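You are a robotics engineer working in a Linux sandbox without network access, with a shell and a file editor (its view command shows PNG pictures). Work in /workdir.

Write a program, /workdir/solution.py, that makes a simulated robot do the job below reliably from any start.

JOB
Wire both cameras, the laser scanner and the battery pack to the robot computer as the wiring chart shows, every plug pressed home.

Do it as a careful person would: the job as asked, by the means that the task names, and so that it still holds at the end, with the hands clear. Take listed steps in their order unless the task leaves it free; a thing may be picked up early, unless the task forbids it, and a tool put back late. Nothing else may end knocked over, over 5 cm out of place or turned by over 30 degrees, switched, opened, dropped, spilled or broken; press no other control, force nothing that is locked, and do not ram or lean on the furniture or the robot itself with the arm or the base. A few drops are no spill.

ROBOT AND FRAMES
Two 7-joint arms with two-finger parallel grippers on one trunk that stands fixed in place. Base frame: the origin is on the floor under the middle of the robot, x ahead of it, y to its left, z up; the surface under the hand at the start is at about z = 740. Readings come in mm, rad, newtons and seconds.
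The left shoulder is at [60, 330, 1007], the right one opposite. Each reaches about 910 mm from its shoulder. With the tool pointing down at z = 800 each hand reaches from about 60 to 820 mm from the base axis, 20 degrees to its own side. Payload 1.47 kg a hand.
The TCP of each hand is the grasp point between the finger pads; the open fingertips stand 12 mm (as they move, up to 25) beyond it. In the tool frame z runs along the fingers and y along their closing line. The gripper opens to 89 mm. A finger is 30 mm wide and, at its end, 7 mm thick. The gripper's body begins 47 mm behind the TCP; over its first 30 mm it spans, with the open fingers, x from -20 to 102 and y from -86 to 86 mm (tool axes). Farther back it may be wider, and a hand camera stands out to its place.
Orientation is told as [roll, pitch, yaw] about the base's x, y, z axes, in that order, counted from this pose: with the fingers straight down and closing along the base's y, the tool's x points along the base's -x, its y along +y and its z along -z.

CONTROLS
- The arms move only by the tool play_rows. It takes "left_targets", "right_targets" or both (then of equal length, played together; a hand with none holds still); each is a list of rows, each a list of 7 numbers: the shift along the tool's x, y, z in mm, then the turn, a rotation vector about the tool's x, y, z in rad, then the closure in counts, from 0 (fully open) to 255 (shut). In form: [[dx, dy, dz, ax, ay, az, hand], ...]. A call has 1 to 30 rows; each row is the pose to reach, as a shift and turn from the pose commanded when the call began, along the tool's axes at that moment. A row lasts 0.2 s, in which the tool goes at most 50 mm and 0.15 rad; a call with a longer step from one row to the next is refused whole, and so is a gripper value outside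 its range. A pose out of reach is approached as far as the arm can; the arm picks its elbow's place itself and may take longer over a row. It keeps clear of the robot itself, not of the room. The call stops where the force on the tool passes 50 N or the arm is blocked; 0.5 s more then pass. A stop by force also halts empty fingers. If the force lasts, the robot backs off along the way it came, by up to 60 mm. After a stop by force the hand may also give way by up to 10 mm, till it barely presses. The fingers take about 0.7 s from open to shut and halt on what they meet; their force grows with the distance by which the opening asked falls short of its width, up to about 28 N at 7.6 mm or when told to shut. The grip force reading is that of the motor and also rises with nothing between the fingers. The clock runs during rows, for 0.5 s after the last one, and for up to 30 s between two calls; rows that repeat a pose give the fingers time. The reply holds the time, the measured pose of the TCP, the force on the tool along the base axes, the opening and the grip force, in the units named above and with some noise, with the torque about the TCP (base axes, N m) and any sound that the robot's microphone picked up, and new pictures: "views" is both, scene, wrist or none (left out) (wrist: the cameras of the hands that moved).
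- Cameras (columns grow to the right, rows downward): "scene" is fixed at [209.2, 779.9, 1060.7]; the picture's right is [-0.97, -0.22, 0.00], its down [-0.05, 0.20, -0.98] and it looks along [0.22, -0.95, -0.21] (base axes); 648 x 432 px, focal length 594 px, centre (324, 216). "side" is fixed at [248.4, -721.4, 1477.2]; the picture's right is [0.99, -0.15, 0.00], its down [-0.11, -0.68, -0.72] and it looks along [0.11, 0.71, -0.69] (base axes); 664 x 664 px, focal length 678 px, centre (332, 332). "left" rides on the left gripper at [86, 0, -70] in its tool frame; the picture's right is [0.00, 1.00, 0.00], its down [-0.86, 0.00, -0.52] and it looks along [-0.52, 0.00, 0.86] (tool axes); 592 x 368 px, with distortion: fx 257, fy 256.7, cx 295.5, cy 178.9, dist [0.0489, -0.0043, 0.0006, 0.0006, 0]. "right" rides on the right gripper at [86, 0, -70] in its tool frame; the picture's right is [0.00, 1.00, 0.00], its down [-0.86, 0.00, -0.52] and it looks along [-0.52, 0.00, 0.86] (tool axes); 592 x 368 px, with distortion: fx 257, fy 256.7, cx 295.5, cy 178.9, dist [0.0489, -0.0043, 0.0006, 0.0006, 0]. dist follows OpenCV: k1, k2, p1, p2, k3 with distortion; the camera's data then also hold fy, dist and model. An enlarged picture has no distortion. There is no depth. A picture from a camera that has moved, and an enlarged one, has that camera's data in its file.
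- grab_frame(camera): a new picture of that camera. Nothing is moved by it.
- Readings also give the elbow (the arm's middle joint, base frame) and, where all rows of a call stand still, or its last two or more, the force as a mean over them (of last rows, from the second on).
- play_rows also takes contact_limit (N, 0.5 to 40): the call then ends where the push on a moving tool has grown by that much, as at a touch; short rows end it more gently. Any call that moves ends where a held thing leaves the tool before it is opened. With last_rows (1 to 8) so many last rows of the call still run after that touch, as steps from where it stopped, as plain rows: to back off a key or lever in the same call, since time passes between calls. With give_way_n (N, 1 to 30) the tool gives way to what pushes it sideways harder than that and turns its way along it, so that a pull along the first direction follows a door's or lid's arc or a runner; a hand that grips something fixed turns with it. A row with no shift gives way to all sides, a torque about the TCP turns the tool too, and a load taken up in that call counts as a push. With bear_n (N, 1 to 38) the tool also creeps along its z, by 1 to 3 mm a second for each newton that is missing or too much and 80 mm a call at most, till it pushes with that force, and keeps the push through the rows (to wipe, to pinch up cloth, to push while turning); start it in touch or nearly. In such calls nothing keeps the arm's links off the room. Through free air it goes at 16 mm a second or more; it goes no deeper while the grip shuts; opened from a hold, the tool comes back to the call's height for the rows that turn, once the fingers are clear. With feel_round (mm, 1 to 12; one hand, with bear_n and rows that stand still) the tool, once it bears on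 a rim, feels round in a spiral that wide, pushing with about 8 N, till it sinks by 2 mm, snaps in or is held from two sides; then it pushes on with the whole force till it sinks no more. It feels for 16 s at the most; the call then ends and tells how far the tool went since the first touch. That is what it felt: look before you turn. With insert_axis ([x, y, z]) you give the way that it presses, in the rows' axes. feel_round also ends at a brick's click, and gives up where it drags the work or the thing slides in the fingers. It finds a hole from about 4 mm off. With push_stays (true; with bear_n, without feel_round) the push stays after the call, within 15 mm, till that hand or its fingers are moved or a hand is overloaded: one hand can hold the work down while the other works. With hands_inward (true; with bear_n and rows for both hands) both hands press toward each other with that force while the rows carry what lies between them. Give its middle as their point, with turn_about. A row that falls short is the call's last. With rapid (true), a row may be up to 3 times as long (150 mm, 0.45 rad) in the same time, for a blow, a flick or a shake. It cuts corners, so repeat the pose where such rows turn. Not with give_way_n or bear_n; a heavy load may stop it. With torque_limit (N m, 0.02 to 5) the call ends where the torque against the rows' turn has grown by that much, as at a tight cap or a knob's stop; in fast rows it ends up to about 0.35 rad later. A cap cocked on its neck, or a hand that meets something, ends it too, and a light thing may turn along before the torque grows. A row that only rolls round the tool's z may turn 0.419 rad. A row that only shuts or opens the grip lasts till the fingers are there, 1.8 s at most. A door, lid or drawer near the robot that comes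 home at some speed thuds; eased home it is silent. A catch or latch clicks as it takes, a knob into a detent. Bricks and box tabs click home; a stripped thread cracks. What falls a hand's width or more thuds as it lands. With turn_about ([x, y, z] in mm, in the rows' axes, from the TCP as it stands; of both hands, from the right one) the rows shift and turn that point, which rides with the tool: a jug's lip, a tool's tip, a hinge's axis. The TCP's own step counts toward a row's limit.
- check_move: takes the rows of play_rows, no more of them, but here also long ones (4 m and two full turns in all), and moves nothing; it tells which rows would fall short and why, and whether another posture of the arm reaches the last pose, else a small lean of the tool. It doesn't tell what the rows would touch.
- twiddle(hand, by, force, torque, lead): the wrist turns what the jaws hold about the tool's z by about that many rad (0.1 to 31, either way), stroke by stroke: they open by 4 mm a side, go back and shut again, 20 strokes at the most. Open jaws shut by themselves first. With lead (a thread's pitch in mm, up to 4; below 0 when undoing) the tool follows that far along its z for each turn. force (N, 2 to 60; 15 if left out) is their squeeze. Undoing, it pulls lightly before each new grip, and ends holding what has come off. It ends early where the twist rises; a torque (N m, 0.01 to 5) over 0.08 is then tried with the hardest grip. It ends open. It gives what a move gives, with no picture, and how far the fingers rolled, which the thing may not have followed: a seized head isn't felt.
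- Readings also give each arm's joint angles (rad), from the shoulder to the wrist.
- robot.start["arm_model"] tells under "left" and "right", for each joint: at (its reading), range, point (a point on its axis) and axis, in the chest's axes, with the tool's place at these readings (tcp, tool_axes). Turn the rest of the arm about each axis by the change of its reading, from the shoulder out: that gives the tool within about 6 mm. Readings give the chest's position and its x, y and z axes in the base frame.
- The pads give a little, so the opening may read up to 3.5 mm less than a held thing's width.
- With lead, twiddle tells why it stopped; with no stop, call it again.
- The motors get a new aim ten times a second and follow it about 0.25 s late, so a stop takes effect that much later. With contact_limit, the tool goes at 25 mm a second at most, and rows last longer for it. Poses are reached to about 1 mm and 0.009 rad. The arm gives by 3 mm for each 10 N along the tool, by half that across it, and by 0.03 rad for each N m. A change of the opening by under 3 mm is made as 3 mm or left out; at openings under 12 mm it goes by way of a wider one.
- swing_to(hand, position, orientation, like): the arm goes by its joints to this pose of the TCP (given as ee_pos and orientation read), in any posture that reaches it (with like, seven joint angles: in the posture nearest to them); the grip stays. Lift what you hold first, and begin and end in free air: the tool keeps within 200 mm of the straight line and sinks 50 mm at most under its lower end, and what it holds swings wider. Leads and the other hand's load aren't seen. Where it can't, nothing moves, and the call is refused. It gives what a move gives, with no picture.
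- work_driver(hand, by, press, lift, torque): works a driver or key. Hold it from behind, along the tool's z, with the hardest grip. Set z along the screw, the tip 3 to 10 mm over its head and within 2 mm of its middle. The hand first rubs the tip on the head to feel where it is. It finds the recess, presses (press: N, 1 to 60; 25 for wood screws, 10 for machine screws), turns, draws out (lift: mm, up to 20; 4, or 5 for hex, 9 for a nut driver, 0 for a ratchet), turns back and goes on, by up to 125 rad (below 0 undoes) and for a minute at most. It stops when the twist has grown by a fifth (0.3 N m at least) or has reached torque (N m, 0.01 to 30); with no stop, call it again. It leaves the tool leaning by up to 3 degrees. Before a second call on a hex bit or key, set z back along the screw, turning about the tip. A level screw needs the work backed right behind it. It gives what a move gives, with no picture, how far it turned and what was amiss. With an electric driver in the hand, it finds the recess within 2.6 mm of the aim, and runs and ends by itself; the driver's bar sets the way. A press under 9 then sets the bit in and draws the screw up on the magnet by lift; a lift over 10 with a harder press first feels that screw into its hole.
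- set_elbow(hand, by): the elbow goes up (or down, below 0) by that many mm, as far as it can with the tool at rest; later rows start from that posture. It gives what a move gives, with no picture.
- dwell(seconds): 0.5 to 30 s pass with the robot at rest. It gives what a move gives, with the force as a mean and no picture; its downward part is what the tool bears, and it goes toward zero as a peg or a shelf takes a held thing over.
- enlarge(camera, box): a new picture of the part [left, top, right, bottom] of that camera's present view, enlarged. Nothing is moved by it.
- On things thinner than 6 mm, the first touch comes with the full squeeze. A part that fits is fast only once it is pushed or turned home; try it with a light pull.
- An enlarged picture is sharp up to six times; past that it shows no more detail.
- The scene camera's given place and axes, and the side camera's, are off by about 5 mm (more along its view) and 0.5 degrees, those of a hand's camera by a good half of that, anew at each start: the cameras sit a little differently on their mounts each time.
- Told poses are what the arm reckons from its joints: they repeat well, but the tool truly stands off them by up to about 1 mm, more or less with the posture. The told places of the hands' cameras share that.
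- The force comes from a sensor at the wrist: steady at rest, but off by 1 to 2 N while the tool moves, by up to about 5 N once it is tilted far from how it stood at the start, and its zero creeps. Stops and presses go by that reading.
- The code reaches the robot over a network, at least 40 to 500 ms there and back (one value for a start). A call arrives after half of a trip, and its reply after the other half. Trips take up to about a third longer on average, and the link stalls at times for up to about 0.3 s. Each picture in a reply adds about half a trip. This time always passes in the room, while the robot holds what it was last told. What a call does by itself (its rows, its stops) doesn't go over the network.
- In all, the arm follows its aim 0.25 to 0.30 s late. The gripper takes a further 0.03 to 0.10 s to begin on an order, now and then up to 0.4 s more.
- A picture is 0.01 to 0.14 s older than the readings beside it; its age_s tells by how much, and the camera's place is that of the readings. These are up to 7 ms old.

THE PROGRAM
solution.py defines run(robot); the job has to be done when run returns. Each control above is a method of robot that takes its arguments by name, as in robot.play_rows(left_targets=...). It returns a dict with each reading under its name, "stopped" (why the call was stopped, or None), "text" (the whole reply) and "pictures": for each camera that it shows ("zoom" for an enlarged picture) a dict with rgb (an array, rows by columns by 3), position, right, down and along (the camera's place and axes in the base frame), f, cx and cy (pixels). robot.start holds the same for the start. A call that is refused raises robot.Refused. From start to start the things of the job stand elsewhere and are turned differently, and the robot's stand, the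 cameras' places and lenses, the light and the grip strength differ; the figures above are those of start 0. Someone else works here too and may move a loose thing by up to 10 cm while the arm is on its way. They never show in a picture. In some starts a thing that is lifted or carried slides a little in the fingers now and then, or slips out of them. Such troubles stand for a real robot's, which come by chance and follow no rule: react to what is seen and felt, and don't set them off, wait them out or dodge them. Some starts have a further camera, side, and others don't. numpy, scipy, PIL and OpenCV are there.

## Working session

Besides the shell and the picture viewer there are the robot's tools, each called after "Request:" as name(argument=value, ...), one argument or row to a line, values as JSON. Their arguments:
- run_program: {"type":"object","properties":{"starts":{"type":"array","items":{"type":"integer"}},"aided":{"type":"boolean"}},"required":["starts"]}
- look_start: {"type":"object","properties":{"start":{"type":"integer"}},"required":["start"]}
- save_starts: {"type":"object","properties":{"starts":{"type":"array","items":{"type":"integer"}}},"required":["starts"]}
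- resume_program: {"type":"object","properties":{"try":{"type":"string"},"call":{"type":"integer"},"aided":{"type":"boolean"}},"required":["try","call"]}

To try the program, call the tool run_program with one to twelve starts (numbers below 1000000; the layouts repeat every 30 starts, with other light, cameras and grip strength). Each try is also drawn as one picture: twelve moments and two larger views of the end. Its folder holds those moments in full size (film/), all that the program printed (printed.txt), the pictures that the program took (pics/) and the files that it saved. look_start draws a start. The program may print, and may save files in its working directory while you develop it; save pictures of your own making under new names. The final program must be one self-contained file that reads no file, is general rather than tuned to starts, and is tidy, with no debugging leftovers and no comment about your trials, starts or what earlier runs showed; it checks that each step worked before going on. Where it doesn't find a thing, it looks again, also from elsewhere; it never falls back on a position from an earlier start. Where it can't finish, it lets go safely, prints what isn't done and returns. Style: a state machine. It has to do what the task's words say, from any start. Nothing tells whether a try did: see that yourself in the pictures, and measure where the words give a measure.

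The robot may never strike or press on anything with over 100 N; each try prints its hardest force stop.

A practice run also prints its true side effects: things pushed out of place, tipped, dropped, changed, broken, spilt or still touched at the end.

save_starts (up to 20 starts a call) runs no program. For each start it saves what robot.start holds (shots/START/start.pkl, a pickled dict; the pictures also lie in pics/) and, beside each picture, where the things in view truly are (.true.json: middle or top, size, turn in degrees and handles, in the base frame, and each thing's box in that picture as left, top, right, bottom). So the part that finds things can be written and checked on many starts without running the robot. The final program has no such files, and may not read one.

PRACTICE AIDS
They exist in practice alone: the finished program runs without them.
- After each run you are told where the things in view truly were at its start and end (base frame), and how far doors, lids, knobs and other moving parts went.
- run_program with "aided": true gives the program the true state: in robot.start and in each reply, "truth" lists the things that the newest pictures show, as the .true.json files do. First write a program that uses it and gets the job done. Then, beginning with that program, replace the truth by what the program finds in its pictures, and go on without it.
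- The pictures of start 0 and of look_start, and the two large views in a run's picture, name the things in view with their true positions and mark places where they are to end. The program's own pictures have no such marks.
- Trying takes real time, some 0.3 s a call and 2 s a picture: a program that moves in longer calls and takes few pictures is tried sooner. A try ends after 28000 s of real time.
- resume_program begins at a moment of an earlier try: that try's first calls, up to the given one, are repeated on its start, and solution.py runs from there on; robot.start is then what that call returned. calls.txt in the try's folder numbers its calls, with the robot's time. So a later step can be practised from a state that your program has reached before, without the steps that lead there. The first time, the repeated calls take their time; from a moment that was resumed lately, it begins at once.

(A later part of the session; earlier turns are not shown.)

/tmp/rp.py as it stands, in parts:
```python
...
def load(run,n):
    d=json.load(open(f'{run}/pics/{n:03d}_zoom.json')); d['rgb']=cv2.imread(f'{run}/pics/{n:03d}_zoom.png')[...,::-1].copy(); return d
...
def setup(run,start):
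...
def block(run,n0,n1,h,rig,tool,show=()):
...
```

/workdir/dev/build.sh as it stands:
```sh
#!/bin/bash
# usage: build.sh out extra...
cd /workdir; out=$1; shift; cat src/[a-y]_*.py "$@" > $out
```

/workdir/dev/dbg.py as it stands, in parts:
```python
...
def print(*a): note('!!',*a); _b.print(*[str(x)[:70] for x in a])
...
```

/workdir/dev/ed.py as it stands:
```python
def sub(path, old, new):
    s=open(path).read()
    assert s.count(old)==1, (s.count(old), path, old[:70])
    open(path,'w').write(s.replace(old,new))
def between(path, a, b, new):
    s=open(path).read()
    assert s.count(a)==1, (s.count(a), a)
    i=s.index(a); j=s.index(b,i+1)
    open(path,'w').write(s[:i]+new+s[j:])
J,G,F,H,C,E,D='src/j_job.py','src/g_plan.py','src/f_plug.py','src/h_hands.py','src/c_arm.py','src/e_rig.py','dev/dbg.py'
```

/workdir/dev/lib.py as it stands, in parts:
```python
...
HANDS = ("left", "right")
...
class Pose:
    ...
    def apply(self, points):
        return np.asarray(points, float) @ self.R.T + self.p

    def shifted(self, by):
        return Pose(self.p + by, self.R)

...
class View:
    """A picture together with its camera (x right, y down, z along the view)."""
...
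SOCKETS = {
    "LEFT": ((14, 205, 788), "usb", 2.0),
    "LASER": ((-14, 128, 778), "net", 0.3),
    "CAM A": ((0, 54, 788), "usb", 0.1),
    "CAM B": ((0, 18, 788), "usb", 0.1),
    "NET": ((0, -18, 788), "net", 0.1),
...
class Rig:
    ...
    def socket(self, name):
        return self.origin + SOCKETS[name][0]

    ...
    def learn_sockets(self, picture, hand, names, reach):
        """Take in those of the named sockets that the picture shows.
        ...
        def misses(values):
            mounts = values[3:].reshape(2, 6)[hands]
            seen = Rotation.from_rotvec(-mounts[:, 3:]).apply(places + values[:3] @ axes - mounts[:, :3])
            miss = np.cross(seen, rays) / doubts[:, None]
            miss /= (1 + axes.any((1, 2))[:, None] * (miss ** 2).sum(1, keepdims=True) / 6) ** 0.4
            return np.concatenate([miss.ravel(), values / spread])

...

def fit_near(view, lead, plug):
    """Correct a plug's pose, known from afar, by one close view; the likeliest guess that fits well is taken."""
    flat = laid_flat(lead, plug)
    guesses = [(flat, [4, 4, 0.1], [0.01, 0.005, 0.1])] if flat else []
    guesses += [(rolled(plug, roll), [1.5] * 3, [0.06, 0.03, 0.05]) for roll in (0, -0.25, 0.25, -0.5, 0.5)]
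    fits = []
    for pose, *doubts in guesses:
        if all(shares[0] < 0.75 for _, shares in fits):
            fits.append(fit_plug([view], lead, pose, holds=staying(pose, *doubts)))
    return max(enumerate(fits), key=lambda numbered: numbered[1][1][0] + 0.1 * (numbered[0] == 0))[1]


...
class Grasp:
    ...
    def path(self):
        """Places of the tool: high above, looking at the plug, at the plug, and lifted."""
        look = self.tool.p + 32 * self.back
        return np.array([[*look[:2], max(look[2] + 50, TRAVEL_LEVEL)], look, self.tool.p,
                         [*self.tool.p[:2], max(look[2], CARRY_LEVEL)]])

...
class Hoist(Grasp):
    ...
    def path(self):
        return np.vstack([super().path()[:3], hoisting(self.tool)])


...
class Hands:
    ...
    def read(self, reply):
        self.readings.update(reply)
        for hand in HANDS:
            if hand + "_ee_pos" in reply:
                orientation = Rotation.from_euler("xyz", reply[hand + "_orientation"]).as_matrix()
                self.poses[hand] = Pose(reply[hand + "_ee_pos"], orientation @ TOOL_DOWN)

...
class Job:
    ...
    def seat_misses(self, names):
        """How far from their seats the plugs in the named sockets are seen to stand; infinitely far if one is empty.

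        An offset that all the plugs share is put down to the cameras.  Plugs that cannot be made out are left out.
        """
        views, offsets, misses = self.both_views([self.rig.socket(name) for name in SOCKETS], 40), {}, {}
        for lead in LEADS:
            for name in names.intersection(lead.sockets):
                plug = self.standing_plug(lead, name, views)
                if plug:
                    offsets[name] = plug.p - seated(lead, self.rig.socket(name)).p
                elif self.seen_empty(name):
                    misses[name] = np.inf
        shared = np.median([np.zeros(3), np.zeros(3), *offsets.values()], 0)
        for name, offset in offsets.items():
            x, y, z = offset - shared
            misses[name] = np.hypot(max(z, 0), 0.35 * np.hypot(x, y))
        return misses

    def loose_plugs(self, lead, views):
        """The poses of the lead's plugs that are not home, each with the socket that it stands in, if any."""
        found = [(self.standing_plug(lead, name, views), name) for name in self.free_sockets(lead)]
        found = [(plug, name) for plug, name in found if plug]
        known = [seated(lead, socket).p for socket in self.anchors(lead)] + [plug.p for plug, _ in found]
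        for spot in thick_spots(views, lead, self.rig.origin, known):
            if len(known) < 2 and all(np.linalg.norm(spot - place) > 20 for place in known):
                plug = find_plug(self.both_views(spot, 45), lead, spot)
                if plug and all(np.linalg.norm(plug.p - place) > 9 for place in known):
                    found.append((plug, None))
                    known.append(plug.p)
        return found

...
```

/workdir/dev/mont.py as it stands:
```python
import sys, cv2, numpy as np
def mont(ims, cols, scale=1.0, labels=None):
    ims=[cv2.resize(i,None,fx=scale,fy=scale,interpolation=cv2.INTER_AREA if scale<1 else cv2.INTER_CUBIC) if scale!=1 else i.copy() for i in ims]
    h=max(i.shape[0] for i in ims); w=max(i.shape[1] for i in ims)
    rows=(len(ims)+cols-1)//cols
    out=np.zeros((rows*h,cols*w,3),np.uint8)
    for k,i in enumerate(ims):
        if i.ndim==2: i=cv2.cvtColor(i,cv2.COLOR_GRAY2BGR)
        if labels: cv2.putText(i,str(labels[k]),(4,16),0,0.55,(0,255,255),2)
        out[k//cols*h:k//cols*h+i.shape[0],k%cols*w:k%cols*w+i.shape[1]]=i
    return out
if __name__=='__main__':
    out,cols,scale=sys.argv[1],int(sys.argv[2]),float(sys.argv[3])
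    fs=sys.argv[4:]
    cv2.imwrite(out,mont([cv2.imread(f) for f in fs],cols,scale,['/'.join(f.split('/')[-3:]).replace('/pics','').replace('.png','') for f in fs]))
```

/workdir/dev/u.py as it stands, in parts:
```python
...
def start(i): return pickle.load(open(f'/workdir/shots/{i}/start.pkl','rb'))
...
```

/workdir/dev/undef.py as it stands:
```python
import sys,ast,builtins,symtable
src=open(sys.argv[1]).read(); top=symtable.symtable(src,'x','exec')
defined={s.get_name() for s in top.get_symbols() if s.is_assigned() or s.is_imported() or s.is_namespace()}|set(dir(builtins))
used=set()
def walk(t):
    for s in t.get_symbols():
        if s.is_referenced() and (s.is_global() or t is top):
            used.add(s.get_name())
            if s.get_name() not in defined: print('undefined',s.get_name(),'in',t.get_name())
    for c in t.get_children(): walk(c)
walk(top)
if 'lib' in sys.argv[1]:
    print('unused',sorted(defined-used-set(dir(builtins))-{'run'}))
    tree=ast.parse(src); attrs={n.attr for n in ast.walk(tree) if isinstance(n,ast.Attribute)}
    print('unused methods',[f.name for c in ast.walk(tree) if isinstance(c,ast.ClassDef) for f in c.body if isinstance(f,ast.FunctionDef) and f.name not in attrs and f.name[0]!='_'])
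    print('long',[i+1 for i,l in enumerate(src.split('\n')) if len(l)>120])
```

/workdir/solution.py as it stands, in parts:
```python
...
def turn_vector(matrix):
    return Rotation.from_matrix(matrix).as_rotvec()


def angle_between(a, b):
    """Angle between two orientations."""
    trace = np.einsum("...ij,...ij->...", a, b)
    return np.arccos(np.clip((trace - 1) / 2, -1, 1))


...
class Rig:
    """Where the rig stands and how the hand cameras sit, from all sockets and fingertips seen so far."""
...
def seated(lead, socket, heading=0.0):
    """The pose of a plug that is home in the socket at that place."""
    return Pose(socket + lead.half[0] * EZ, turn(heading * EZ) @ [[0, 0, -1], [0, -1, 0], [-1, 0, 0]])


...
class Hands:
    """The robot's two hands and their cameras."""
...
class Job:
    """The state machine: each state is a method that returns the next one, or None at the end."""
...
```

View /tmp/m.png

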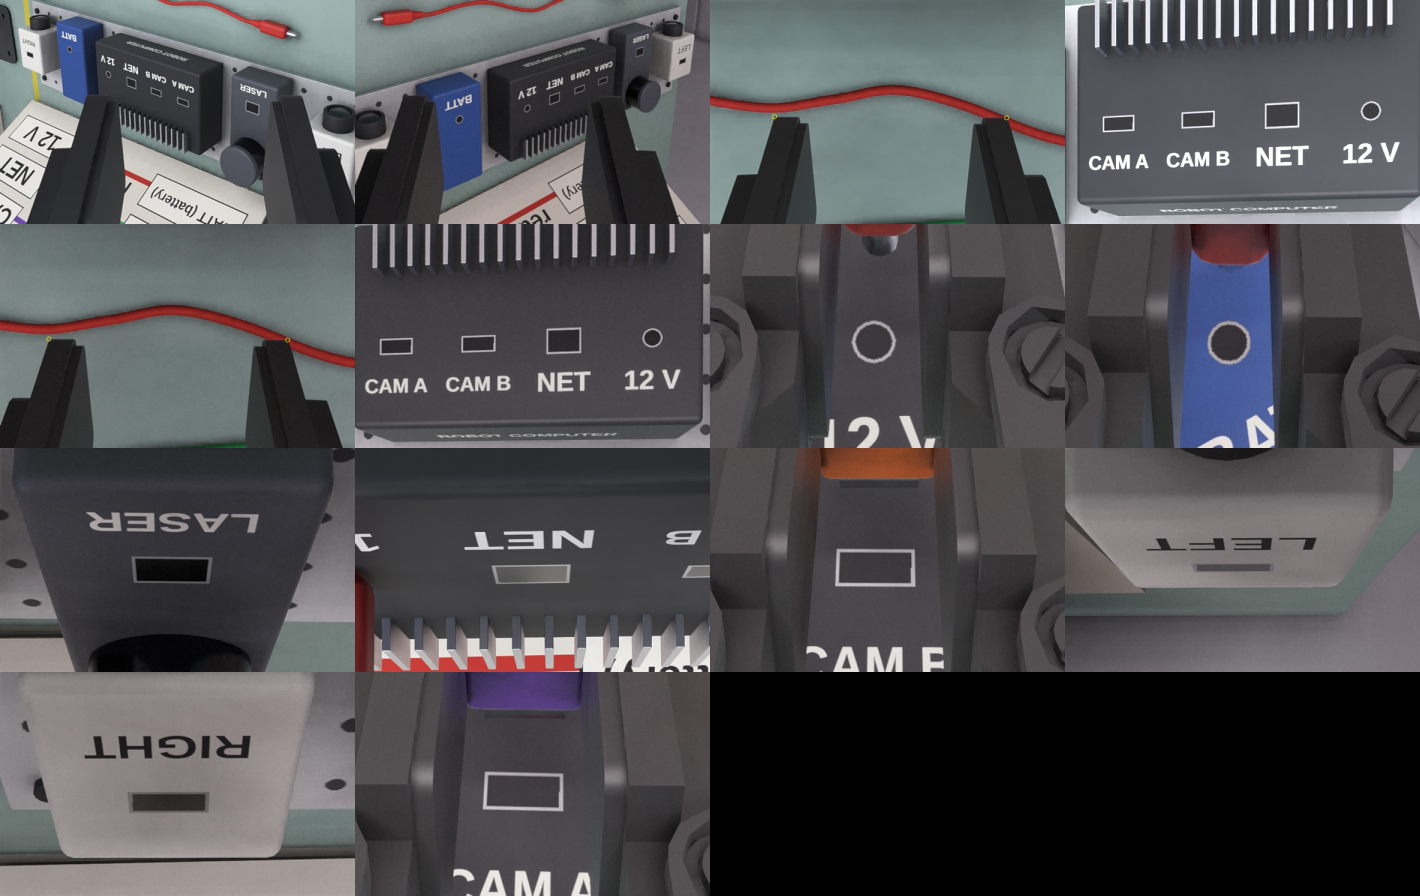

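```bash
cd /workdir && cat > /tmp/rp6.py <<'E'
exec(open('/tmp/rp.py').read())
run='/workdir/runs/047_start235'
def cast(n):
    a=load(run,n)['rgb'].reshape(-1,3).astype(float); m=(np.ptp(a,axis=1)<0.2*a.max(1))&(a.max(1)>30); return np.round(np.median(a[m]/a[m].mean(1,keepdims=True),0),3)
for n in (17,29,63,107,153,199,247,328,373,416,522): print(n,cast(n),np.round(View(load(run,n)).camera.p))
for att in ('RRLLRLRR','RRRRRLRR'):
    h,rig,ns,tool=setup(run,235)
    for n,name,a in zip((63,107,153,199,247,328,373,416),('12 V','BATT','LASER','NET','CAM B','LEFT','RIGHT','CAM A'),att):
        hand=dict(L='left',R='right')[a]; seen=rig.learn_sockets(load(run,n),hand,[name],9)
        print(n,name,hand,{k:np.round(x-rig.socket(k),1) for k,x in seen.items()},np.round(rig.origin,2),np.round(rig.values[[3,4,5,9,10,11]],2),np.round(1e3*rig.values[[6,7,8,12,13,14]],1))
    for a,b in ((444,461),(486,503)):
        print('block'); block(run,a,b,h,rig,tool)
E
timeout 200 python /tmp/rp6.py
```

```text
17 [0.971 0.981 1.049] [408.  42. 959.]
29 [1.004 0.969 1.03 ] [407.  51. 959.]
63 [1.02  0.972 1.005] [399.  21. 951.]
107 [1.03  0.973 1.   ] [413. -29. 956.]
153 [0.978 0.97  1.057] [331. 198. 843.]
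199 [0.99  0.987 1.022] [347.  58. 832.]
247 [1.023 0.972 1.   ] [408.  90. 960.]
328 [1.019 0.981 1.003] [363. 279. 815.]
373 [1.039 0.985 0.977] [ 356. -132.  873.]
416 [1.021 0.97  1.006] [411. 125. 961.]
522 [0.984 0.977 1.04 ] [485. 428. 772.]
63 12 V right {'12 V': array([ 1.1, -1.2,  0.5])} [ 4.7666e+02  7.2180e+01 -9.0000e-02] [-0.3  -1.88 -3.4   2.74 -1.25 -0.65] [-7.1 -2.5 -1.5  0.4 -6.  -3.7]
107 BATT right {'BATT': array([ 0.1, -1.4,  0.2])} [4.7664e+02 7.2100e+01 4.0000e-02] [-0.26 -1.89 -3.41  2.73 -1.26 -0.7 ] [-7.2 -2.8 -1.3  0.3 -5.9 -3.5]
153 LASER left {'LASER': array([-0.3, -1.4, -0.7])} [ 4.7667e+02  7.2080e+01 -9.0000e-02] [-0.26 -1.88 -3.37  2.76 -1.25 -0.68] [-7.2 -2.7 -1.1  0.4 -6.2 -3.3]
199 NET left {'NET': array([-0.1,  0. , -0.4])} [476.8   72.14  -0.56] [-0.37 -1.86 -3.29  2.84 -1.23 -0.6 ] [-7.1 -1.8 -1.3  0.5 -6.8 -3.1]
247 CAM B right {'CAM B': array([ 1. , -0.8,  0.4])} [476.84  72.1   -0.54] [-0.35 -1.87 -3.31  2.85 -1.24 -0.66] [-7.2 -1.9 -1.2  0.4 -6.8 -2.9]
328 LEFT left {'LEFT': array([-0.1, -1.6, -0.5])} [476.86  72.06  -0.57] [-0.34 -1.87 -3.29  2.86 -1.24 -0.66] [-7.2 -1.9 -1.   0.4 -6.9 -2.7]
373 RIGHT right {'RIGHT': array([0.1, 0.6, 0.2])} [476.85  72.12  -0.55] [-0.35 -1.88 -3.31  2.83 -1.25 -0.67] [-7.2 -1.9 -1.1  0.4 -6.8 -3. ]
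416 CAM A right {'CAM A': array([ 0.8, -1. ,  0.3])} [476.9   72.07  -0.56] [-0.34 -1.89 -3.32  2.84 -1.26 -0.73] [-7.3 -1.9 -1.   0.3 -6.9 -2.7]
block
446 12 V [-1.09  0.82  1.72] [0.81 0.81] axis [ 0.004  0.006 -1.   ] nose [-1.   1.  -8.3] True
448 BATT [-1.39  1.35  1.5 ] [0.94 0.86] axis [ 0.026 -0.008 -1.   ] nose [-0.8  1.2 -8.5] True
450 LASER [-0.88  0.39  1.62] [0.97 0.98] axis [ 0.003 -0.004 -1.   ] nose [ -0.8   0.3 -11.4] True
452 NET [-1.22  1.12  1.53] [0.95 0.91] axis [ 0.014  0.002 -1.   ] nose [ -0.8   1.2 -11.5] True
454 LEFT [-1.41 -0.05  1.75] [0.96 0.98] axis [ 0.036 -0.001 -0.999] nose [-0.6 -0.1 -7.2] True
456 CAM B [-1.24  0.63  1.67] [0.9 0.9] axis [ 0.007  0.001 -1.   ] nose [-1.1  0.7 -7.3] True
458 CAM A [-1.38  0.52  1.63] [0.93 0.94] axis [ 0.023  0.001 -1.   ] nose [-0.8  0.5 -7.4] True
460 RIGHT [-1.61  0.79  0.97] [0.95 0.97] axis [ 0.055 -0.002 -0.999] nose [-0.3  0.7 -8. ] True
block
488 12 V [-0.2   0.51  1.69] [0.8  0.76] axis [-0.002  0.009 -1.   ] nose [-0.3  0.7 -8.3] True
490 BATT [-0.54  0.94  1.24] [0.93 0.87] axis [ 0.03  -0.01  -0.999] nose [ 0.2  0.7 -8.7] True
492 LASER [0.15 0.53 1.34] [0.96 0.97] axis [ 0.003 -0.004 -1.   ] nose [  0.2   0.4 -11.7] True
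494 NET [-0.31  0.94  1.4 ] [0.92 0.87] axis [ 0.011  0.003 -1.   ] nose [ -0.    1.  -11.6] True
496 LEFT [-0.43  0.19  1.5 ] [0.98 0.98] axis [ 0.039  0.006 -0.999] nose [ 0.5  0.3 -7.5] True
498 CAM B [-0.27  0.48  1.48] [0.84 0.82] axis [ 0.007 -0.    -1.   ] nose [-0.1  0.5 -7.5] True
500 CAM A [-0.35  0.42  1.39] [0.91 0.89] axis [ 0.019  0.    -1.   ] nose [ 0.1  0.4 -7.6] True
502 RIGHT [-0.92  0.45  0.97] [0.97 0.76] axis [ 0.058 -0.001 -0.998] nose [ 0.4  0.4 -8. ] True
63 12 V right {'12 V': array([ 1.1, -1.2,  0.5])} [ 4.7666e+02  7.2180e+01 -9.0000e-02] [-0.3  -1.88 -3.4   2.74 -1.25 -0.65] [-7.1 -2.5 -1.5  0.4 -6.  -3.7]
107 BATT right {'BATT': array([ 0.1, -1.4,  0.2])} [4.7664e+02 7.2100e+01 4.0000e-02] [-0.26 -1.89 -3.41  2.73 -1.26 -0.7 ] [-7.2 -2.8 -1.3  0.3 -5.9 -3.5]
153 LASER right {'LASER': array([-0.2,  0.9, -0.5])} [ 4.7673e+02  7.2220e+01 -3.1000e-01] [-0.35 -1.88 -3.38  2.76 -1.24 -0.61] [-7.1 -2.1 -1.6  0.4 -6.3 -3.7]
199 NET right {'NET': array([-0. ,  2.3, -0.3])} [ 4.7675e+02  7.2280e+01 -4.0000e-01] [-0.38 -1.88 -3.38  2.76 -1.23 -0.59] [-7.1 -1.9 -1.8  0.4 -6.3 -3.9]
247 CAM B right {'CAM B': array([ 1. , -1. ,  0.4])} [ 4.7678e+02  7.2220e+01 -3.4000e-01] [-0.36 -1.89 -3.41  2.76 -1.24 -0.65] [-7.2 -2.  -1.6  0.4 -6.3 -3.6]
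328 LEFT left {'LEFT': array([-0.2, -1.7, -0.7])} [ 4.7679e+02  7.2180e+01 -3.9000e-01] [-0.35 -1.89 -3.38  2.78 -1.24 -0.65] [-7.2 -2.  -1.4  0.4 -6.5 -3.5]
373 RIGHT right {'RIGHT': array([0.1, 0.4, 0.1])} [ 4.768e+02  7.225e+01 -4.100e-01] [-0.37 -1.89 -3.39  2.75 -1.25 -0.65] [-7.2 -1.9 -1.6  0.3 -6.4 -3.8]
416 CAM A right {'CAM A': array([ 0.8, -1.2,  0.3])} [ 4.7684e+02  7.2200e+01 -4.0000e-01] [-0.36 -1.91 -3.41  2.76 -1.26 -0.7 ] [-7.3 -2.  -1.5  0.3 -6.5 -3.5]
block
446 12 V [-1.08  0.69  1.68] [0.81 0.81] axis [ 0.004  0.006 -1.   ] nose [-1.   0.8 -8.3] True
448 BATT [-1.36  1.23  1.52] [0.94 0.87] axis [ 0.026 -0.008 -1.   ] nose [-0.7  1.  -8.5] True
450 LASER [-0.92  0.26  1.49] [0.97 0.98] axis [ 0.003 -0.004 -1.   ] nose [ -0.8   0.2 -11.5] True
452 NET [-1.21  0.99  1.47] [0.95 0.91] axis [ 0.014  0.002 -1.   ] nose [ -0.8   1.  -11.5] True
454 LEFT [-1.51 -0.17  1.63] [0.96 0.98] axis [ 0.037 -0.001 -0.999] nose [-0.7 -0.2 -7.4] True
456 CAM B [-1.25  0.5   1.59] [0.9 0.9] axis [ 0.008  0.    -1.   ] nose [-1.1  0.5 -7.4] True
458 CAM A [-1.4   0.39  1.54] [0.93 0.94] axis [ 0.023  0.    -1.   ] nose [-0.9  0.4 -7.5] True
460 RIGHT [-1.57  0.73  1.02] [0.95 0.97] axis [ 0.055 -0.002 -0.999] nose [-0.3  0.7 -7.9] True
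block
488 12 V [-0.18  0.4   1.67] [0.8  0.76] axis [-0.002  0.008 -1.   ] nose [-0.2  0.6 -8.3] True
490 BATT [-0.5   0.82  1.25] [0.93 0.88] axis [ 0.03 -0.01 -1.  ] nose [ 0.2  0.6 -8.7] True
492 LASER [0.1  0.4  1.26] [0.96 0.98] axis [ 0.003 -0.005 -1.   ] nose [  0.2   0.3 -11.7] True
494 NET [-0.3   0.82  1.36] [0.92 0.87] axis [ 0.011  0.003 -1.   ] nose [ -0.    0.9 -11.6] True
496 LEFT [-0.53  0.09  1.43] [0.98 0.98] axis [ 0.04   0.005 -0.999] nose [ 0.4  0.2 -7.6] True
498 CAM B [-0.27  0.37  1.44] [0.84 0.82] axis [ 0.007 -0.001 -1.   ] nose [-0.1  0.3 -7.6] True
500 CAM A [-0.36  0.31  1.33] [0.9  0.89] axis [ 0.019  0.    -1.   ] nose [ 0.1  0.3 -7.7] True
502 RIGHT [-0.85  0.37  1.01] [0.97 0.76] axis [ 0.058 -0.001 -0.998] nose [ 0.5  0.3 -7.9] True
```

```bash
cd /workdir && cat > /tmp/rp7.py <<'E'
exec(open('/tmp/rp.py').read())
run='/workdir/runs/047_start235'
for n in [6,8,15,17,28,29]+list(range(444,462)):
    p=load(run,n); print(n,p['position'],p['along'],p['right'],p['age_s'],p['f'])
s=pickle.load(open('/workdir/shots/235/start.pkl','rb'))
for hand in HANDS:
    d=json.load(open(f'{run}/pics/000_{hand}.json')); q=s['pictures'][hand]
    print(hand,d,{k:v for k,v in q.items() if k!='rgb'},s[hand+'_ee_pos'],s[hand+'_orientation'])
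E
timeout 200 python /tmp/rp7.py
```

```text
6 [248.0, 415.4, 1128.5] [0.3382, -0.5896, -0.7335] [0.0045, 0.7804, -0.6253] 0.121 845.9
8 [248.1, -266.4, 1130.6] [0.3367, 0.5839, -0.7387] [-0.0003, 0.7846, 0.62] 0.108 841.0
15 [408.2, 41.7, 958.7] [0.0018, 0.1323, -0.9912] [-0.0012, -0.9912, -0.1323] 0.106 916.2
17 [408.1, 41.7, 958.7] [0.0019, 0.1323, -0.9912] [-0.0012, -0.9912, -0.1323] 0.095 698.2
28 [406.8, 50.9, 959.0] [-0.0016, 0.0895, -0.996] [0.0016, -0.996, -0.0895] 0.107 926.9
29 [406.8, 50.9, 959.0] [-0.0015, 0.0895, -0.996] [0.0017, -0.996, -0.0895] 0.12 688.8
444 [245.5, 293.7, 1069.4] [0.6349, -0.4289, -0.6426] [0.0018, 0.8325, -0.5539] 0.12 599.1
445 [245.8, -117.4, 1040.9] [0.6838, 0.3804, -0.6227] [0.0037, 0.8516, 0.5243] 0.095 543.4
446 [245.5, 293.7, 1069.3] [0.6349, -0.4289, -0.6425] [0.0018, 0.8325, -0.5539] 0.117 1547.0
447 [245.8, -117.4, 1040.9] [0.6838, 0.3803, -0.6227] [0.0037, 0.8516, 0.5242] 0.091 1547.6
448 [245.5, 293.7, 1069.4] [0.6349, -0.4289, -0.6425] [0.0018, 0.8325, -0.5539] 0.103 1557.1
449 [245.8, -117.4, 1040.9] [0.6838, 0.3803, -0.6227] [0.0037, 0.8516, 0.5242] 0.111 1549.5
450 [245.5, 293.7, 1069.4] [0.6349, -0.4289, -0.6425] [0.0018, 0.8325, -0.5539] 0.11 1549.5
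451 [245.8, -117.4, 1040.9] [0.6838, 0.3803, -0.6227] [0.0037, 0.8516, 0.5242] 0.101 1576.0
452 [245.5, 293.7, 1069.4] [0.6349, -0.4289, -0.6425] [0.0018, 0.8325, -0.5539] 0.093 1558.3
453 [245.8, -117.4, 1040.9] [0.6838, 0.3803, -0.6227] [0.0037, 0.8516, 0.5242] 0.1 1540.7
454 [245.5, 293.7, 1069.4] [0.6349, -0.4289, -0.6425] [0.0018, 0.8325, -0.5539] 0.116 1573.8
455 [245.8, -117.4, 1040.9] [0.6838, 0.3803, -0.6227] [0.0037, 0.8516, 0.5242] 0.09 1551.7
456 [245.5, 293.7, 1069.3] [0.6349, -0.4289, -0.6425] [0.0018, 0.8325, -0.5539] 0.106 1547.6
457 [245.8, -117.4, 1040.9] [0.6838, 0.3803, -0.6227] [0.0037, 0.8516, 0.5242] 0.113 1545.7
458 [245.5, 293.7, 1069.4] [0.6349, -0.4289, -0.6425] [0.0018, 0.8325, -0.5539] 0.119 1539.5
459 [245.8, -117.4, 1040.9] [0.6838, 0.3803, -0.6227] [0.0037, 0.8516, 0.5242] 0.093 1552.0
460 [245.5, 293.7, 1069.4] [0.6349, -0.4289, -0.6425] [0.0018, 0.8325, -0.5539] 0.099 1571.2
461 [245.8, -117.4, 1040.9] [0.6838, 0.3803, -0.6227] [0.0037, 0.8516, 0.5242] 0.106 1553.6
left {'position': [308.3, 244.4, 1133.0], 'right': [0.0002, 1.0, -0.0012], 'down': [0.856, 0.0004, 0.5168], 'along': [0.5168, -0.0011, -0.856], 'f': 257.0, 'cx': 295.5, 'cy': 178.9, 'fy': 256.7, 'dist': [0.0489, -0.0043, 0.0006, 0.0006, 0], 'model': 'radial', 'age_s': 0.107} {'position': array([ 308.3,  244.4, 1133. ]), 'right': array([ 2.0e-04,  1.0e+00, -1.2e-03]), 'down': array([8.560e-01, 4.000e-04, 5.168e-01]), 'along': array([ 0.5168, -0.0011, -0.856 ]), 'f': 257.0, 'cx': 295.5, 'cy': 178.9, 'fy': 256.7, 'dist': array([ 0.0489, -0.0043,  0.0006,  0.0006,  0.    ]), 'model': 'radial', 'age_s': 0.107} [393.2, 243.9, 1063.9] [0.0, 0.0, 0.0]
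right {'position': [293.7, -98.8, 1135.4], 'right': [-0.0012, 1.0, -0.0011], 'down': [0.8556, 0.0016, 0.5176], 'along': [0.5176, -0.0003, -0.8556], 'f': 257.0, 'cx': 295.5, 'cy': 178.9, 'fy': 256.7, 'dist': [0.0489, -0.0043, 0.0006, 0.0006, 0], 'model': 'radial', 'age_s': 0.089} {'position': array([ 293.7,  -98.8, 1135.4]), 'right': array([-0.0012,  1.    , -0.0011]), 'down': array([0.8556, 0.0016, 0.5176]), 'along': array([ 5.176e-01, -3.000e-04, -8.556e-01]), 'f': 257.0, 'cx': 295.5, 'cy': 178.9, 'fy': 256.7, 'dist': array([ 0.0489, -0.0043,  0.0006,  0.0006,  0.    ]), 'model': 'radial', 'age_s': 0.089} [378.6, -97.7, 1065.3] [0.0, 0.0, 0.002]
```

```bash
cd /workdir && cat > dev/x11.py <<'E'

np.set_printoptions(precision=2, suppress=True, linewidth=200)
_adj = Rig.adjust
def _adjust(s):
    _adj(s); print('adj', len(s.sightings), s.origin, s.values[[3,4,5,9,10,11]], 1e3*s.values[[6,7,8,12,13,14]])
Rig.adjust = _adjust
_enl = Hands.enlarge
_n = [0]
def _enlarge(s, hand, points, margin):
    call = s.call; got = {}
    def c(control, **k):
        r = call(control, **k); got['r'] = r; return r
    s.call = c
    try: p = _enl(s, hand, points, margin)
    finally: del s.call
    q = got['r']['pictures']['zoom']; a, b = View(p).camera, View(q).camera
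    d = np.linalg.norm(a.p - b.p), 1e3 * angle_between(a.R, b.R)
    if _n[0] < 8 or d[0] > 0.5 or d[1] > 2: print('cam', _n[0], hand, a.p - b.p, 1e3 * turn_vector(b.R.T @ a.R))
    _n[0] += 1
    return p
Hands.enlarge = _enlarge
_sp = Job.standing_plug
def _standing(s, lead, name, views):
    p = _sp(s, lead, name, views)
    if p: print('  stand', name, p.p - seated(lead, s.rig.socket(name)).p, p.R[:, 0])
    return p
Job.standing_plug = _standing
_sm = Job.seat_misses
def _misses(s, names):
    m = _sm(s, names); print('misses', {k: round(float(v), 2) for k, v in m.items()}, s.hands.sounds, s.unsure); return m
Job.seat_misses = _misses
_ins = Job.inspect
def inspect(s):
    print('inspect', s.home, s.unsure, s.hands.sounds); _ins(s); return None
Job.inspect = inspect
E
./dev/build.sh solution.py dev/x11.py && python dev/undef.py solution.py
```

```text
(no output)
```

Request:
run_program(
  starts=[235,233],
  aided=true,
)

```text
start 235: the program ran to its end; ended at 563 s after 440 calls; force stops 0; side effects: none; picture: runs/049_start235/film.png
truly, at the start (base frame, mm): green lead middle [332.0, 100.0, 743.0]; green plug middle [330.0, 267.0, 746.0], turned 1.0 degrees; green plug middle [335.0, -68.0, 746.0], turned 1.0 degrees; red lead middle [384.0, 54.0, 743.0]; red plug middle [394.0, 200.0, 746.0], turned -5.0 degrees; red plug middle [371.0, -91.0, 746.0], turned -4.0 degrees; orange lead middle [284.0, 60.0, 743.0]; orange plug middle [273.0, 245.0, 745.0], turned 3.0 degrees; orange plug middle [293.0, -125.0, 745.0], turned 3.0 degrees; purple lead middle [213.0, -22.0, 743.0]; purple plug middle [214.0, 184.0, 745.0], turned 0.0 degrees; purple plug middle [213.0, -227.0, 745.0], turned 0.0 degrees; drive unit middle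 [288.0, -282.0, 771.0], turned -90.0 degrees; battery middle [395.0, -280.0, 751.0], turned -86.0 degrees; wiring chart middle [683.0, 4.0, 873.0], turned -87.0 degrees; drive unit middle [288.0, -368.0, 771.0], turned -90.0 degrees
truly, at the end (base frame, mm): green lead middle [482.0, 119.0, 878.0]; green plug middle [461.0, 200.0, 791.0], turned 90.0 degrees; green plug middle [475.0, 54.0, 801.0], turned -90.0 degrees; red lead middle [475.0, -27.0, 877.0]; red plug middle [465.0, -56.0, 796.0], turned 81.0 degrees; red plug middle [476.0, 18.0, 803.0], turned -92.0 degrees; orange lead middle [487.0, 194.0, 890.0]; orange plug middle [488.0, 277.0, 803.0], turned 90.0 degrees; orange plug middle [475.0, 90.0, 803.0], turned -89.0 degrees; purple lead middle [491.0, 0.0, 888.0]; purple plug middle [474.0, 126.0, 803.0], turned 90.0 degrees; purple plug middle [488.0, -133.0, 803.0], turned -90.0 degrees; drive unit middle [288.0, -282.0, 771.0], turned -90.0 degrees; battery middle [395.0, -280.0, 751.0], turned -86.0 degrees; drive unit middle [288.0, -368.0, 771.0], turned -90.0 degrees; motor board middle [395.0, -360.0, 751.0], turned -93.0 degrees
.14 -0.94 -0.19] [-0.77 -0.65  0.43]
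cam 63 right [-0.36  0.14 -0.47] [ 0.32 -0.06 -1.29]
cam 64 right [ 0.11  0.27 -0.69] [-1.56 -0.34 -1.16]
cam 65 right [ 0.11  0.77 -0.49] [-1.4  -1.1  -1.06]
cam 66 right [-0.87 -0.37  1.52] [-0.29 -0.57  0.39]
adj 32 [474.4   72.8    0.84] [-0.54 -1.34 -3.4   2.44 -0.75 -1.18] [-2.66 -1.34 -5.28  5.4  -2.83 -2.14]
cam 67 right [-0.97 -0.17  1.42] [-0.04 -0.65  1.24]
release: the right hand ended 51 mm short (None)
cam 68 left [-0.01 -0.96 -0.04] [ 0.23  0.23 -0.87]
cam 70 left [-0.14 -1.04 -0.09] [-0.88 -0.53  0.14]
cam 72 left [-0.14 -1.04 -0.09] [-0.93 -0.56  0.17]
cam 74 right [-0.36  1.64 -0.97] [-1.13 -1.95 -0.35]
cam 75 right [-0.28  1.76 -1.17] [-1.31 -2.87 -2.02]
cam 76 right [-0.06  0.1   1.21] [0.14 1.19 0.58]
adj 33 [474.38  72.8    0.98] [-0.51 -1.35 -3.4   2.41 -0.77 -1.21] [-2.71 -1.57 -5.2   5.33 -2.64 -2.23]
cam 77 right [-0.32 -0.2   0.94] [-0.81 -0.35  0.53]
cam 78 left [-0.14 -1.04 -0.19] [-0.85 -0.53  0.53]
cam 80 left [-0.14 -0.94 -0.09] [-0.77 -0.62  0.44]
cam 82 right [-1.9   2.53  0.95] [-1.01 -0.87 -1.06]
cam 83 right [-2.3   2.23  0.75] [-0.88 -0.86 -0.31]
cam 84 right [-1.76  1.85 -1.33] [-1.31 -2.18  0.45]
adj 34 [474.48  72.83   0.95] [-0.52 -1.38 -3.43  2.42 -0.79 -1.26] [-2.92 -1.45 -5.23  5.11 -2.69 -2.46]
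cam 85 right [-1.66  1.79 -1.24] [-1.67 -0.59  1.65]
inspect {'CAM A', 'CAM B', 'RIGHT', 'LEFT', 'NET', 'LASER', '12 V', 'BATT'} set() {'snap'}
cam 86 left [ 0.11 -0.47  0.57] [ 1.61 -0.5  -0.02]
cam 88 left [ 0.11 -0.47  0.57] [ 1.71 -0.48 -0.05]
  stand 12 V [-0.36  0.17  1.95] [-0.04 -0.   -1.  ]
cam 90 left [ 0.11 -0.47  0.57] [ 1.71 -0.48 -0.05]
  stand BATT [-0.99  0.22  1.71] [-0.01  0.02 -1.  ]
cam 92 left [ 0.11 -0.47  0.57] [ 1.67 -0.48 -0.05]
  stand NET [-0.74  0.14  1.36] [-0.02  0.   -1.  ]
cam 94 left [ 0.11 -0.47  0.57] [ 1.67 -0.48 -0.05]
  stand LASER [-1.6  -1.04  1.85] [ 0.02 -0.01 -1.  ]
cam 96 left [ 0.11 -0.47  0.57] [ 1.71 -0.48 -0.05]
  stand CAM B [-1.36 -0.53  1.51] [ 0.01  0.   -1.  ]
cam 98 left [ 0.11 -0.47  0.57] [ 1.67 -0.48 -0.05]
  stand LEFT [-2.37 -2.08  2.02] [ 0.04  0.   -1.  ]
cam 100 left [ 0.11 -0.47  0.57] [ 1.71 -0.48 -0.05]
  stand RIGHT [-1.47  0.8   1.12] [ 0.03  0.   -1.  ]
cam 102 left [ 0.11 -0.47  0.57] [ 1.67 -0.48 -0.05]
  stand CAM A [-2.47 -0.66  1.76] [ 0.07 -0.   -1.  ]
misses {'12 V': 0.45, 'BATT': 0.14, 'NET': 0.16, 'LASER': 0.46, 'CAM B': 0.2, 'LEFT': 0.93, 'RIGHT': 0.3, 'CAM A': 0.53} {'snap'} set()
All eight plugs are home.

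start 233: the program ran to its end; ended at 484 s after 444 calls; force stops 0; side effects: none; picture: runs/049_start233/film.png
truly, at the start (base frame, mm): green lead middle [461.0, -69.0, 743.0]; green plug middle [456.0, 98.0, 746.0], turned 2.0 degrees; green plug middle [467.0, -236.0, 746.0], turned 2.0 degrees; red lead middle [544.0, 92.0, 743.0]; red plug middle [533.0, 237.0, 746.0], turned 4.0 degrees; red plug middle [553.0, -53.0, 746.0], turned 4.0 degrees; orange lead middle [428.0, 28.0, 743.0]; orange plug middle [433.0, 213.0, 745.0], turned -2.0 degrees; orange plug middle [422.0, -158.0, 745.0], turned -2.0 degrees; purple lead middle [370.0, 48.0, 743.0]; purple plug middle [367.0, 254.0, 745.0], turned 1.0 degrees; purple plug middle [372.0, -157.0, 745.0], turned 1.0 degrees; drive unit middle [438.0, -332.0, 771.0], turned -90.0 degrees; battery middle [545.0, -330.0, 751.0], turned -86.0 degrees; drive unit middle [438.0, -418.0, 771.0], turned -90.0 degrees; motor board middle [545.0, -410.0, 751.0], turned -93.0 degrees
truly, at the end (base frame, mm): green lead middle [632.0, 69.0, 878.0]; green plug middle [611.0, 150.0, 791.0], turned 89.0 degrees; green plug middle [625.0, 4.0, 801.0], turned -90.0 degrees; red lead middle [622.0, -81.0, 876.0]; red plug middle [615.0, -106.0, 796.0], turned 89.0 degrees; red plug middle [625.0, -32.0, 802.0], turned -92.0 degrees; orange lead middle [643.0, 133.0, 891.0]; orange plug middle [639.0, 227.0, 803.0], turned 89.0 degrees; orange plug middle [625.0, 40.0, 802.0], turned -92.0 degrees; purple lead middle [640.0, -63.0, 886.0]; purple plug middle [625.0, 76.0, 803.0], turned 90.0 degrees; purple plug middle [639.0, -183.0, 802.0], turned -89.0 degrees; drive unit middle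 [438.0, -332.0, 771.0], turned -90.0 degrees; battery middle [545.0, -330.0, 751.0], turned -86.0 degrees; motor board middle [545.0, -410.0, 751.0], turned -93.0 degrees; top deck middle [655.0, -370.0, 748.0], turned -88.0 degrees
  stand NET [-0.86 -0.82  0.63] [ 0.02  0.01 -1.  ]
cam 112 left [-0.39 -0.55 -0.97] [-0.14  0.24  0.76]
cam 113 right [-0.5  -0.09 -0.01] [ 0.6  -0.2  -1.19]
  stand LASER [ 0.22 -1.54 -0.09] [ 0. -0. -1.]
cam 114 left [-0.39 -0.55 -0.97] [-0.14  0.24  0.76]
cam 115 right [-0.5  -0.09 -0.01] [ 0.56 -0.18 -1.23]
  stand LEFT [ 0.08 -1.55 -0.05] [ 0.01 -0.01 -1.  ]
cam 116 left [-0.39 -0.55 -0.97] [-0.14  0.21  0.8 ]
cam 117 right [-0.5  -0.09 -0.01] [ 0.62 -0.14 -1.23]
  stand CAM B [-0.3  -0.9   0.42] [-0.  0. -1.]
cam 118 left [-0.39 -0.55 -0.97] [-0.17  0.24  0.76]
cam 119 right [-0.5  -0.09 -0.01] [ 0.55 -0.11 -1.23]
  stand RIGHT [-1.27  0.48  1.25] [ 0.01  0.01 -1.  ]
cam 120 left [-0.39 -0.55 -0.97] [-0.14  0.24  0.76]
cam 121 right [-0.5  -0.09 -0.01] [ 0.64 -0.2  -1.16]
  stand CAM A [-0.26 -1.36  0.24] [ 0.01  0.   -1.  ]
misses {'12 V': 0.75, 'BATT': 0.84, 'NET': 0.36, 'LASER': 0.3, 'LEFT': 0.28, 'CAM B': 0.09, 'RIGHT': 1.09, 'CAM A': 0.18} {'snap'} set()
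cam 122 left [-0.3  -0.77 -0.54] [ 0.49 -0.09  0.74]
cam 123 right [-0.06  0.13  0.34] [ 0.7   1.27 -2.29]
cam 124 left [-0.3  -0.77 -0.54] [ 0.49 -0.09  0.74]
cam 125 right [0.04 0.13 0.34] [ 0.7   1.29 -2.27]
  stand 12 V [-1.16 -1.77  4.12] [ 0.02  0.01 -1.  ]
cam 126 left [-0.3  -0.77 -0.54] [ 0.49 -0.03  0.78]
cam 127 right [0.04 0.13 0.34] [ 0.69  1.37 -2.21]
  stand BATT [-1.38 -0.79  4.22] [ 0.02 -0.01 -1.  ]
cam 128 left [-0.3  -0.77 -0.54] [0.47 0.01 0.78]
cam 129 right [0.04 0.13 0.34] [ 0.72  1.37 -2.18]
  stand NET [-1.15 -1.69  3.63] [ 0.02  0.01 -1.  ]
cam 130 left [-0.3  -0.77 -0.54] [0.47 0.01 0.78]
cam 131 right [0.04 0.13 0.34] [ 0.72  1.37 -2.18]
  stand LASER [ 0.22 -2.48  2.81] [ 0.01  0.   -1.  ]
cam 132 left [-0.3  -0.77 -0.54] [ 0.52 -0.06  0.86]
cam 133 right [0.04 0.13 0.34] [ 0.72  1.37 -2.18]
  stand LEFT [ 0.07 -2.39  2.9 ] [ 0.02 -0.   -1.  ]
cam 134 left [-0.3  -0.77 -0.54] [0.47 0.01 0.78]
cam 135 right [0.04 0.13 0.34] [ 0.72  1.37 -2.18]
  stand CAM B [-0.49 -1.87  3.39] [ 0.    0.01 -1.  ]
cam 136 left [-0.3  -0.77 -0.54] [ 0.49 -0.06  0.76]
cam 137 right [0.04 0.13 0.34] [ 0.72  1.37 -2.18]
  stand RIGHT [-1.94 -0.28  4.49] [ 0.01 -0.   -1.  ]
cam 138 left [-0.3  -0.77 -0.54] [ 0.49 -0.06  0.76]
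cam 139 right [0.04 0.13 0.34] [ 0.72  1.37 -2.18]
  stand CAM A [-0.42 -2.33  3.23] [ 0.01  0.01 -1.  ]
misses {'12 V': 0.85, 'BATT': 1.02, 'NET': 0.4, 'LASER': 0.35, 'LEFT': 0.3, 'CAM B': 0.09, 'RIGHT': 1.39, 'CAM A': 0.21} {'snap'} set()
All eight plugs are home.
```

```bash
cd /workdir && python - <<'E'
import sys; sys.path.insert(0,'dev')
from ed import *
sub(J,'''        An offset that all the plugs share is put down to the cameras.  Plugs that cannot be made out are left out.
''','''        Plugs that cannot be made out are left out.
''')
sub(J,'''        shared = np.median([np.zeros(3), np.zeros(3), *offsets.values()], 0)
        for name, offset in offsets.items():
            x, y, z = offset - shared
            misses[name] = np.hypot(max(z, 0), 0.35 * np.hypot(x, y))
        return misses
''','''        for name, (x, y, z) in own_offsets(offsets).items():
            misses[name] = np.hypot(max(z, 0), 0.35 * np.hypot(x, y))
        return misses
''')
sub(J,'''        found = [(plug, name) for plug, name in found if plug]
''','''        found = [(centred(lead, plug, self.rig.socket(name)), name) for plug, name in found if plug]
''')
sub(F,'''def fit_near(view, lead, plug):
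''','''def centred(lead, plug, socket):
    """The pose of a plug that stands in a socket, with its tip moved to the middle of the hole."""
    return plug.shifted((socket - plug.apply(lead.nose)) * [1, 1, 0])


def own_offsets(offsets):
    """The offsets of the plugs in named sockets, less what is put down to the cameras.

    That is the part which most of them share or which grows evenly along the row of sockets.
    """
    along, none = {name: SOCKETS[name][0][1] for name in offsets}, [np.zeros(3)]
    slopes = [(offsets[a] - offsets[b]) / (along[a] - along[b]) for a, b in itertools.combinations(offsets, 2)]
    slope = np.median(4 * none + slopes, 0)
    level = {name: offset - along[name] * slope for name, offset in offsets.items()}
    shared = np.median(2 * none + list(level.values()), 0)
    return {name: offset - shared for name, offset in level.items()}


def fit_near(view, lead, plug):
''')
E
echo "F=$(python -c "import sys; sys.path.insert(0,'dev'); import ed; print(ed.F)")"
./dev/build.sh dev/lib.py && python dev/undef.py dev/lib.py
cat > /tmp/t_tr.py <<'E'
import sys,re; sys.path.insert(0,'/workdir/dev')
from lib import *
def miss(o): return {k:round(float(np.hypot(max(v[2],0),0.35*np.hypot(*v[:2]))),2) for k,v in o.items()}
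def old(o):
    sh=np.median([np.zeros(3),np.zeros(3),*o.values()],0); return {k:v-sh for k,v in o.items()}
print(own_offsets({}), own_offsets({'LEFT':np.array([0,0,4.])}))
for s in (235,233):
    o={}
    for l in open(f'/workdir/runs/049_start{s}/printed.txt'):
        m=re.match(r'  stand (.+?) \[([^\]]*)\]',l)
        if m: o[m[1]]=np.array(m[2].split(),float)
        if l.startswith('misses'):
            print(s,'old max',max(miss(old(o)).values()),'new',miss(own_offsets(o)))
            worst=9;other=0
            for n in (1,2):
                for names in itertools.combinations(o,n):
                    m=miss(own_offsets({k:v+[0,0,4.0*(k in names)] for k,v in o.items()}))
                    worst=min(worst,*[m[k] for k in names]); other=max(other,*[m[k] for k in m if k not in names])
                print('   ',n,'unseated: least miss of an unseated',worst,'largest of a seated',other)
            for size in (2,3,4,5,6):
                w=min(miss(own_offsets({k:o[k]-np.median(list(o.values()),0)+[0,0,4.0*(k==u)] for k in names}))[u] for names in itertools.combinations(o,size) for u in names)
                print('    of',size,'least',w,end=';')
            print(); o={}
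E
python /tmp/t_tr.py
```

```text
F=src/f_plug.py
unused []
unused methods []
long []
{} {'LEFT': array([0., 0., 4.])}
235 old max 0.93 new {'12 V': 0.54, 'BATT': 0.34, 'NET': 0.22, 'LASER': 0.09, 'CAM B': 0.03, 'LEFT': 0.32, 'RIGHT': 0.24, 'CAM A': 0.38}
    1 unseated: least miss of an unseated 3.39 largest of a seated 0.58
    2 unseated: least miss of an unseated 3.24 largest of a seated 0.59
    of 2 least 3.26;    of 3 least 3.19;    of 4 least 2.76;    of 5 least 2.92;    of 6 least 3.1;
233 old max 2.39 new {'12 V': 0.43, 'BATT': 0.5, 'NET': 0.07, 'CAM B': 0.06, 'CAM A': 0.08}
    1 unseated: least miss of an unseated 3.2 largest of a seated 1.88
    2 unseated: least miss of an unseated 2.28 largest of a seated 1.88
    of 2 least 2.31;    of 3 least 2.33;    of 4 least 2.75;    of 5 least 3.2;Traceback (most recent call last):
  File "/tmp/t_tr.py", line 21, in <module>
    w=min(miss(own_offsets({k:o[k]-np.median(list(o.values()),0)+[0,0,4.0*(k==u)] for k in names}))[u] for names in itertools.combinations(o,size) for u in names)
ValueError: min() iterable argument is empty
```

```bash
cd /workdir && sed -i 's/for size in (2,3,4,5,6):/for size in range(2,min(len(o),7)):/' /tmp/t_tr.py && python /tmp/t_tr.py; grep -v '^cam\|^adj' runs/049_start233/printed.txt | head -14
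```

```text
{} {'LEFT': array([0., 0., 4.])}
235 old max 0.93 new {'12 V': 0.54, 'BATT': 0.34, 'NET': 0.22, 'LASER': 0.09, 'CAM B': 0.03, 'LEFT': 0.32, 'RIGHT': 0.24, 'CAM A': 0.38}
    1 unseated: least miss of an unseated 3.39 largest of a seated 0.58
    2 unseated: least miss of an unseated 3.24 largest of a seated 0.59
    of 2 least 3.26;    of 3 least 3.19;    of 4 least 2.76;    of 5 least 2.92;    of 6 least 3.1;
233 old max 2.39 new {'12 V': 0.43, 'BATT': 0.5, 'NET': 0.07, 'CAM B': 0.06, 'CAM A': 0.08}
    1 unseated: least miss of an unseated 3.2 largest of a seated 1.88
    2 unseated: least miss of an unseated 2.28 largest of a seated 1.88
    of 2 least 2.31;    of 3 least 2.33;    of 4 least 2.75;
233 old max 1.09 new {'12 V': 0.4, 'BATT': 0.11, 'NET': 0.16, 'LASER': 0.11, 'LEFT': 0.3, 'CAM B': 0.06, 'RIGHT': 0.07, 'CAM A': 0.14}
    1 unseated: least miss of an unseated 3.73 largest of a seated 0.4
    2 unseated: least miss of an unseated 3.07 largest of a seated 0.57
    of 2 least 3.04;    of 3 least 2.85;    of 4 least 2.85;    of 5 least 2.86;    of 6 least 3.14;
233 old max 1.39 new {'12 V': 0.4, 'BATT': 0.12, 'NET': 0.14, 'LASER': 0.12, 'LEFT': 0.41, 'CAM B': 0.07, 'RIGHT': 0.11, 'CAM A': 0.15}
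    1 unseated: least miss of an unseated 3.67 largest of a seated 0.53
    2 unseated: least miss of an unseated 2.94 largest of a seated 0.69
    of 2 least 2.84;    of 3 least 2.63;    of 4 least 2.65;    of 5 least 2.69;    of 6 least 3.16;
inspect {'BATT', 'LEFT', '12 V', 'NET', 'CAM A', 'CAM B', 'LASER', 'RIGHT'} set() {'snap'}
  stand 12 V [-3.4  -2.18  5.05] [ 0.01  0.   -1.  ]
  stand BATT [-4.05 -0.59  6.  ] [ 0.01 -0.01 -1.  ]
  stand NET [-3.06 -2.29  4.13] [ 0.02  0.   -1.  ]
  stand CAM B [-2.37 -2.69  3.75] [-0. -0. -1.]
  stand CAM A [-2.21 -3.29  3.33] [ 0.01 -0.   -1.  ]
misses {'12 V': 1.35, 'BATT': 2.39, 'NET': 0.45, 'CAM B': 0.18, 'CAM A': 0.39} {'snap'} set()
  stand 12 V [-0.82 -0.86  1.05] [ 0.02  0.01 -1.  ]
  stand BATT [-0.96  0.03  1.08] [ 0.02 -0.01 -1.  ]
  stand NET [-0.86 -0.82  0.63] [ 0.02  0.01 -1.  ]
  stand LASER [ 0.22 -1.54 -0.09] [ 0. -0. -1.]
  stand LEFT [ 0.08 -1.55 -0.05] [ 0.01 -0.01 -1.  ]
  stand CAM B [-0.3  -0.9   0.42] [-0.  0. -1.]
  stand RIGHT [-1.27  0.48  1.25] [ 0.01  0.01 -1.  ]
```

```bash
cd /workdir && ./dev/build.sh solution.py && python dev/undef.py solution.py; rm -rf dev/src_050; cp -r src dev/src_050; diff runs/047_start235/solution.py solution.py
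```

```text
815a816,833
> def centred(lead, plug, socket):
>     """The pose of a plug that stands in a socket, with its tip moved to the middle of the hole."""
>     return plug.shifted((socket - plug.apply(lead.nose)) * [1, 1, 0])
> 
> 
> def own_offsets(offsets):
>     """The offsets of the plugs in named sockets, less what is put down to the cameras.
> 
>     That is the part which most of them share or which grows evenly along the row of sockets.
>     """
>     along, none = {name: SOCKETS[name][0][1] for name in offsets}, [np.zeros(3)]
>     slopes = [(offsets[a] - offsets[b]) / (along[a] - along[b]) for a, b in itertools.combinations(offsets, 2)]
>     slope = np.median(4 * none + slopes, 0)
>     level = {name: offset - along[name] * slope for name, offset in offsets.items()}
>     shared = np.median(2 * none + list(level.values()), 0)
>     return {name: offset - shared for name, offset in level.items()}
> 
> 
1513c1531
<         An offset that all the plugs share is put down to the cameras.  Plugs that cannot be made out are left out.
---
>         Plugs that cannot be made out are left out.
1523,1525c1541
<         shared = np.median([np.zeros(3), np.zeros(3), *offsets.values()], 0)
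<         for name, offset in offsets.items():
<             x, y, z = offset - shared
---
>         for name, (x, y, z) in own_offsets(offsets).items():
1532c1548
<         found = [(plug, name) for plug, name in found if plug]
---
>         found = [(centred(lead, plug, self.rig.socket(name)), name) for plug, name in found if plug]
```

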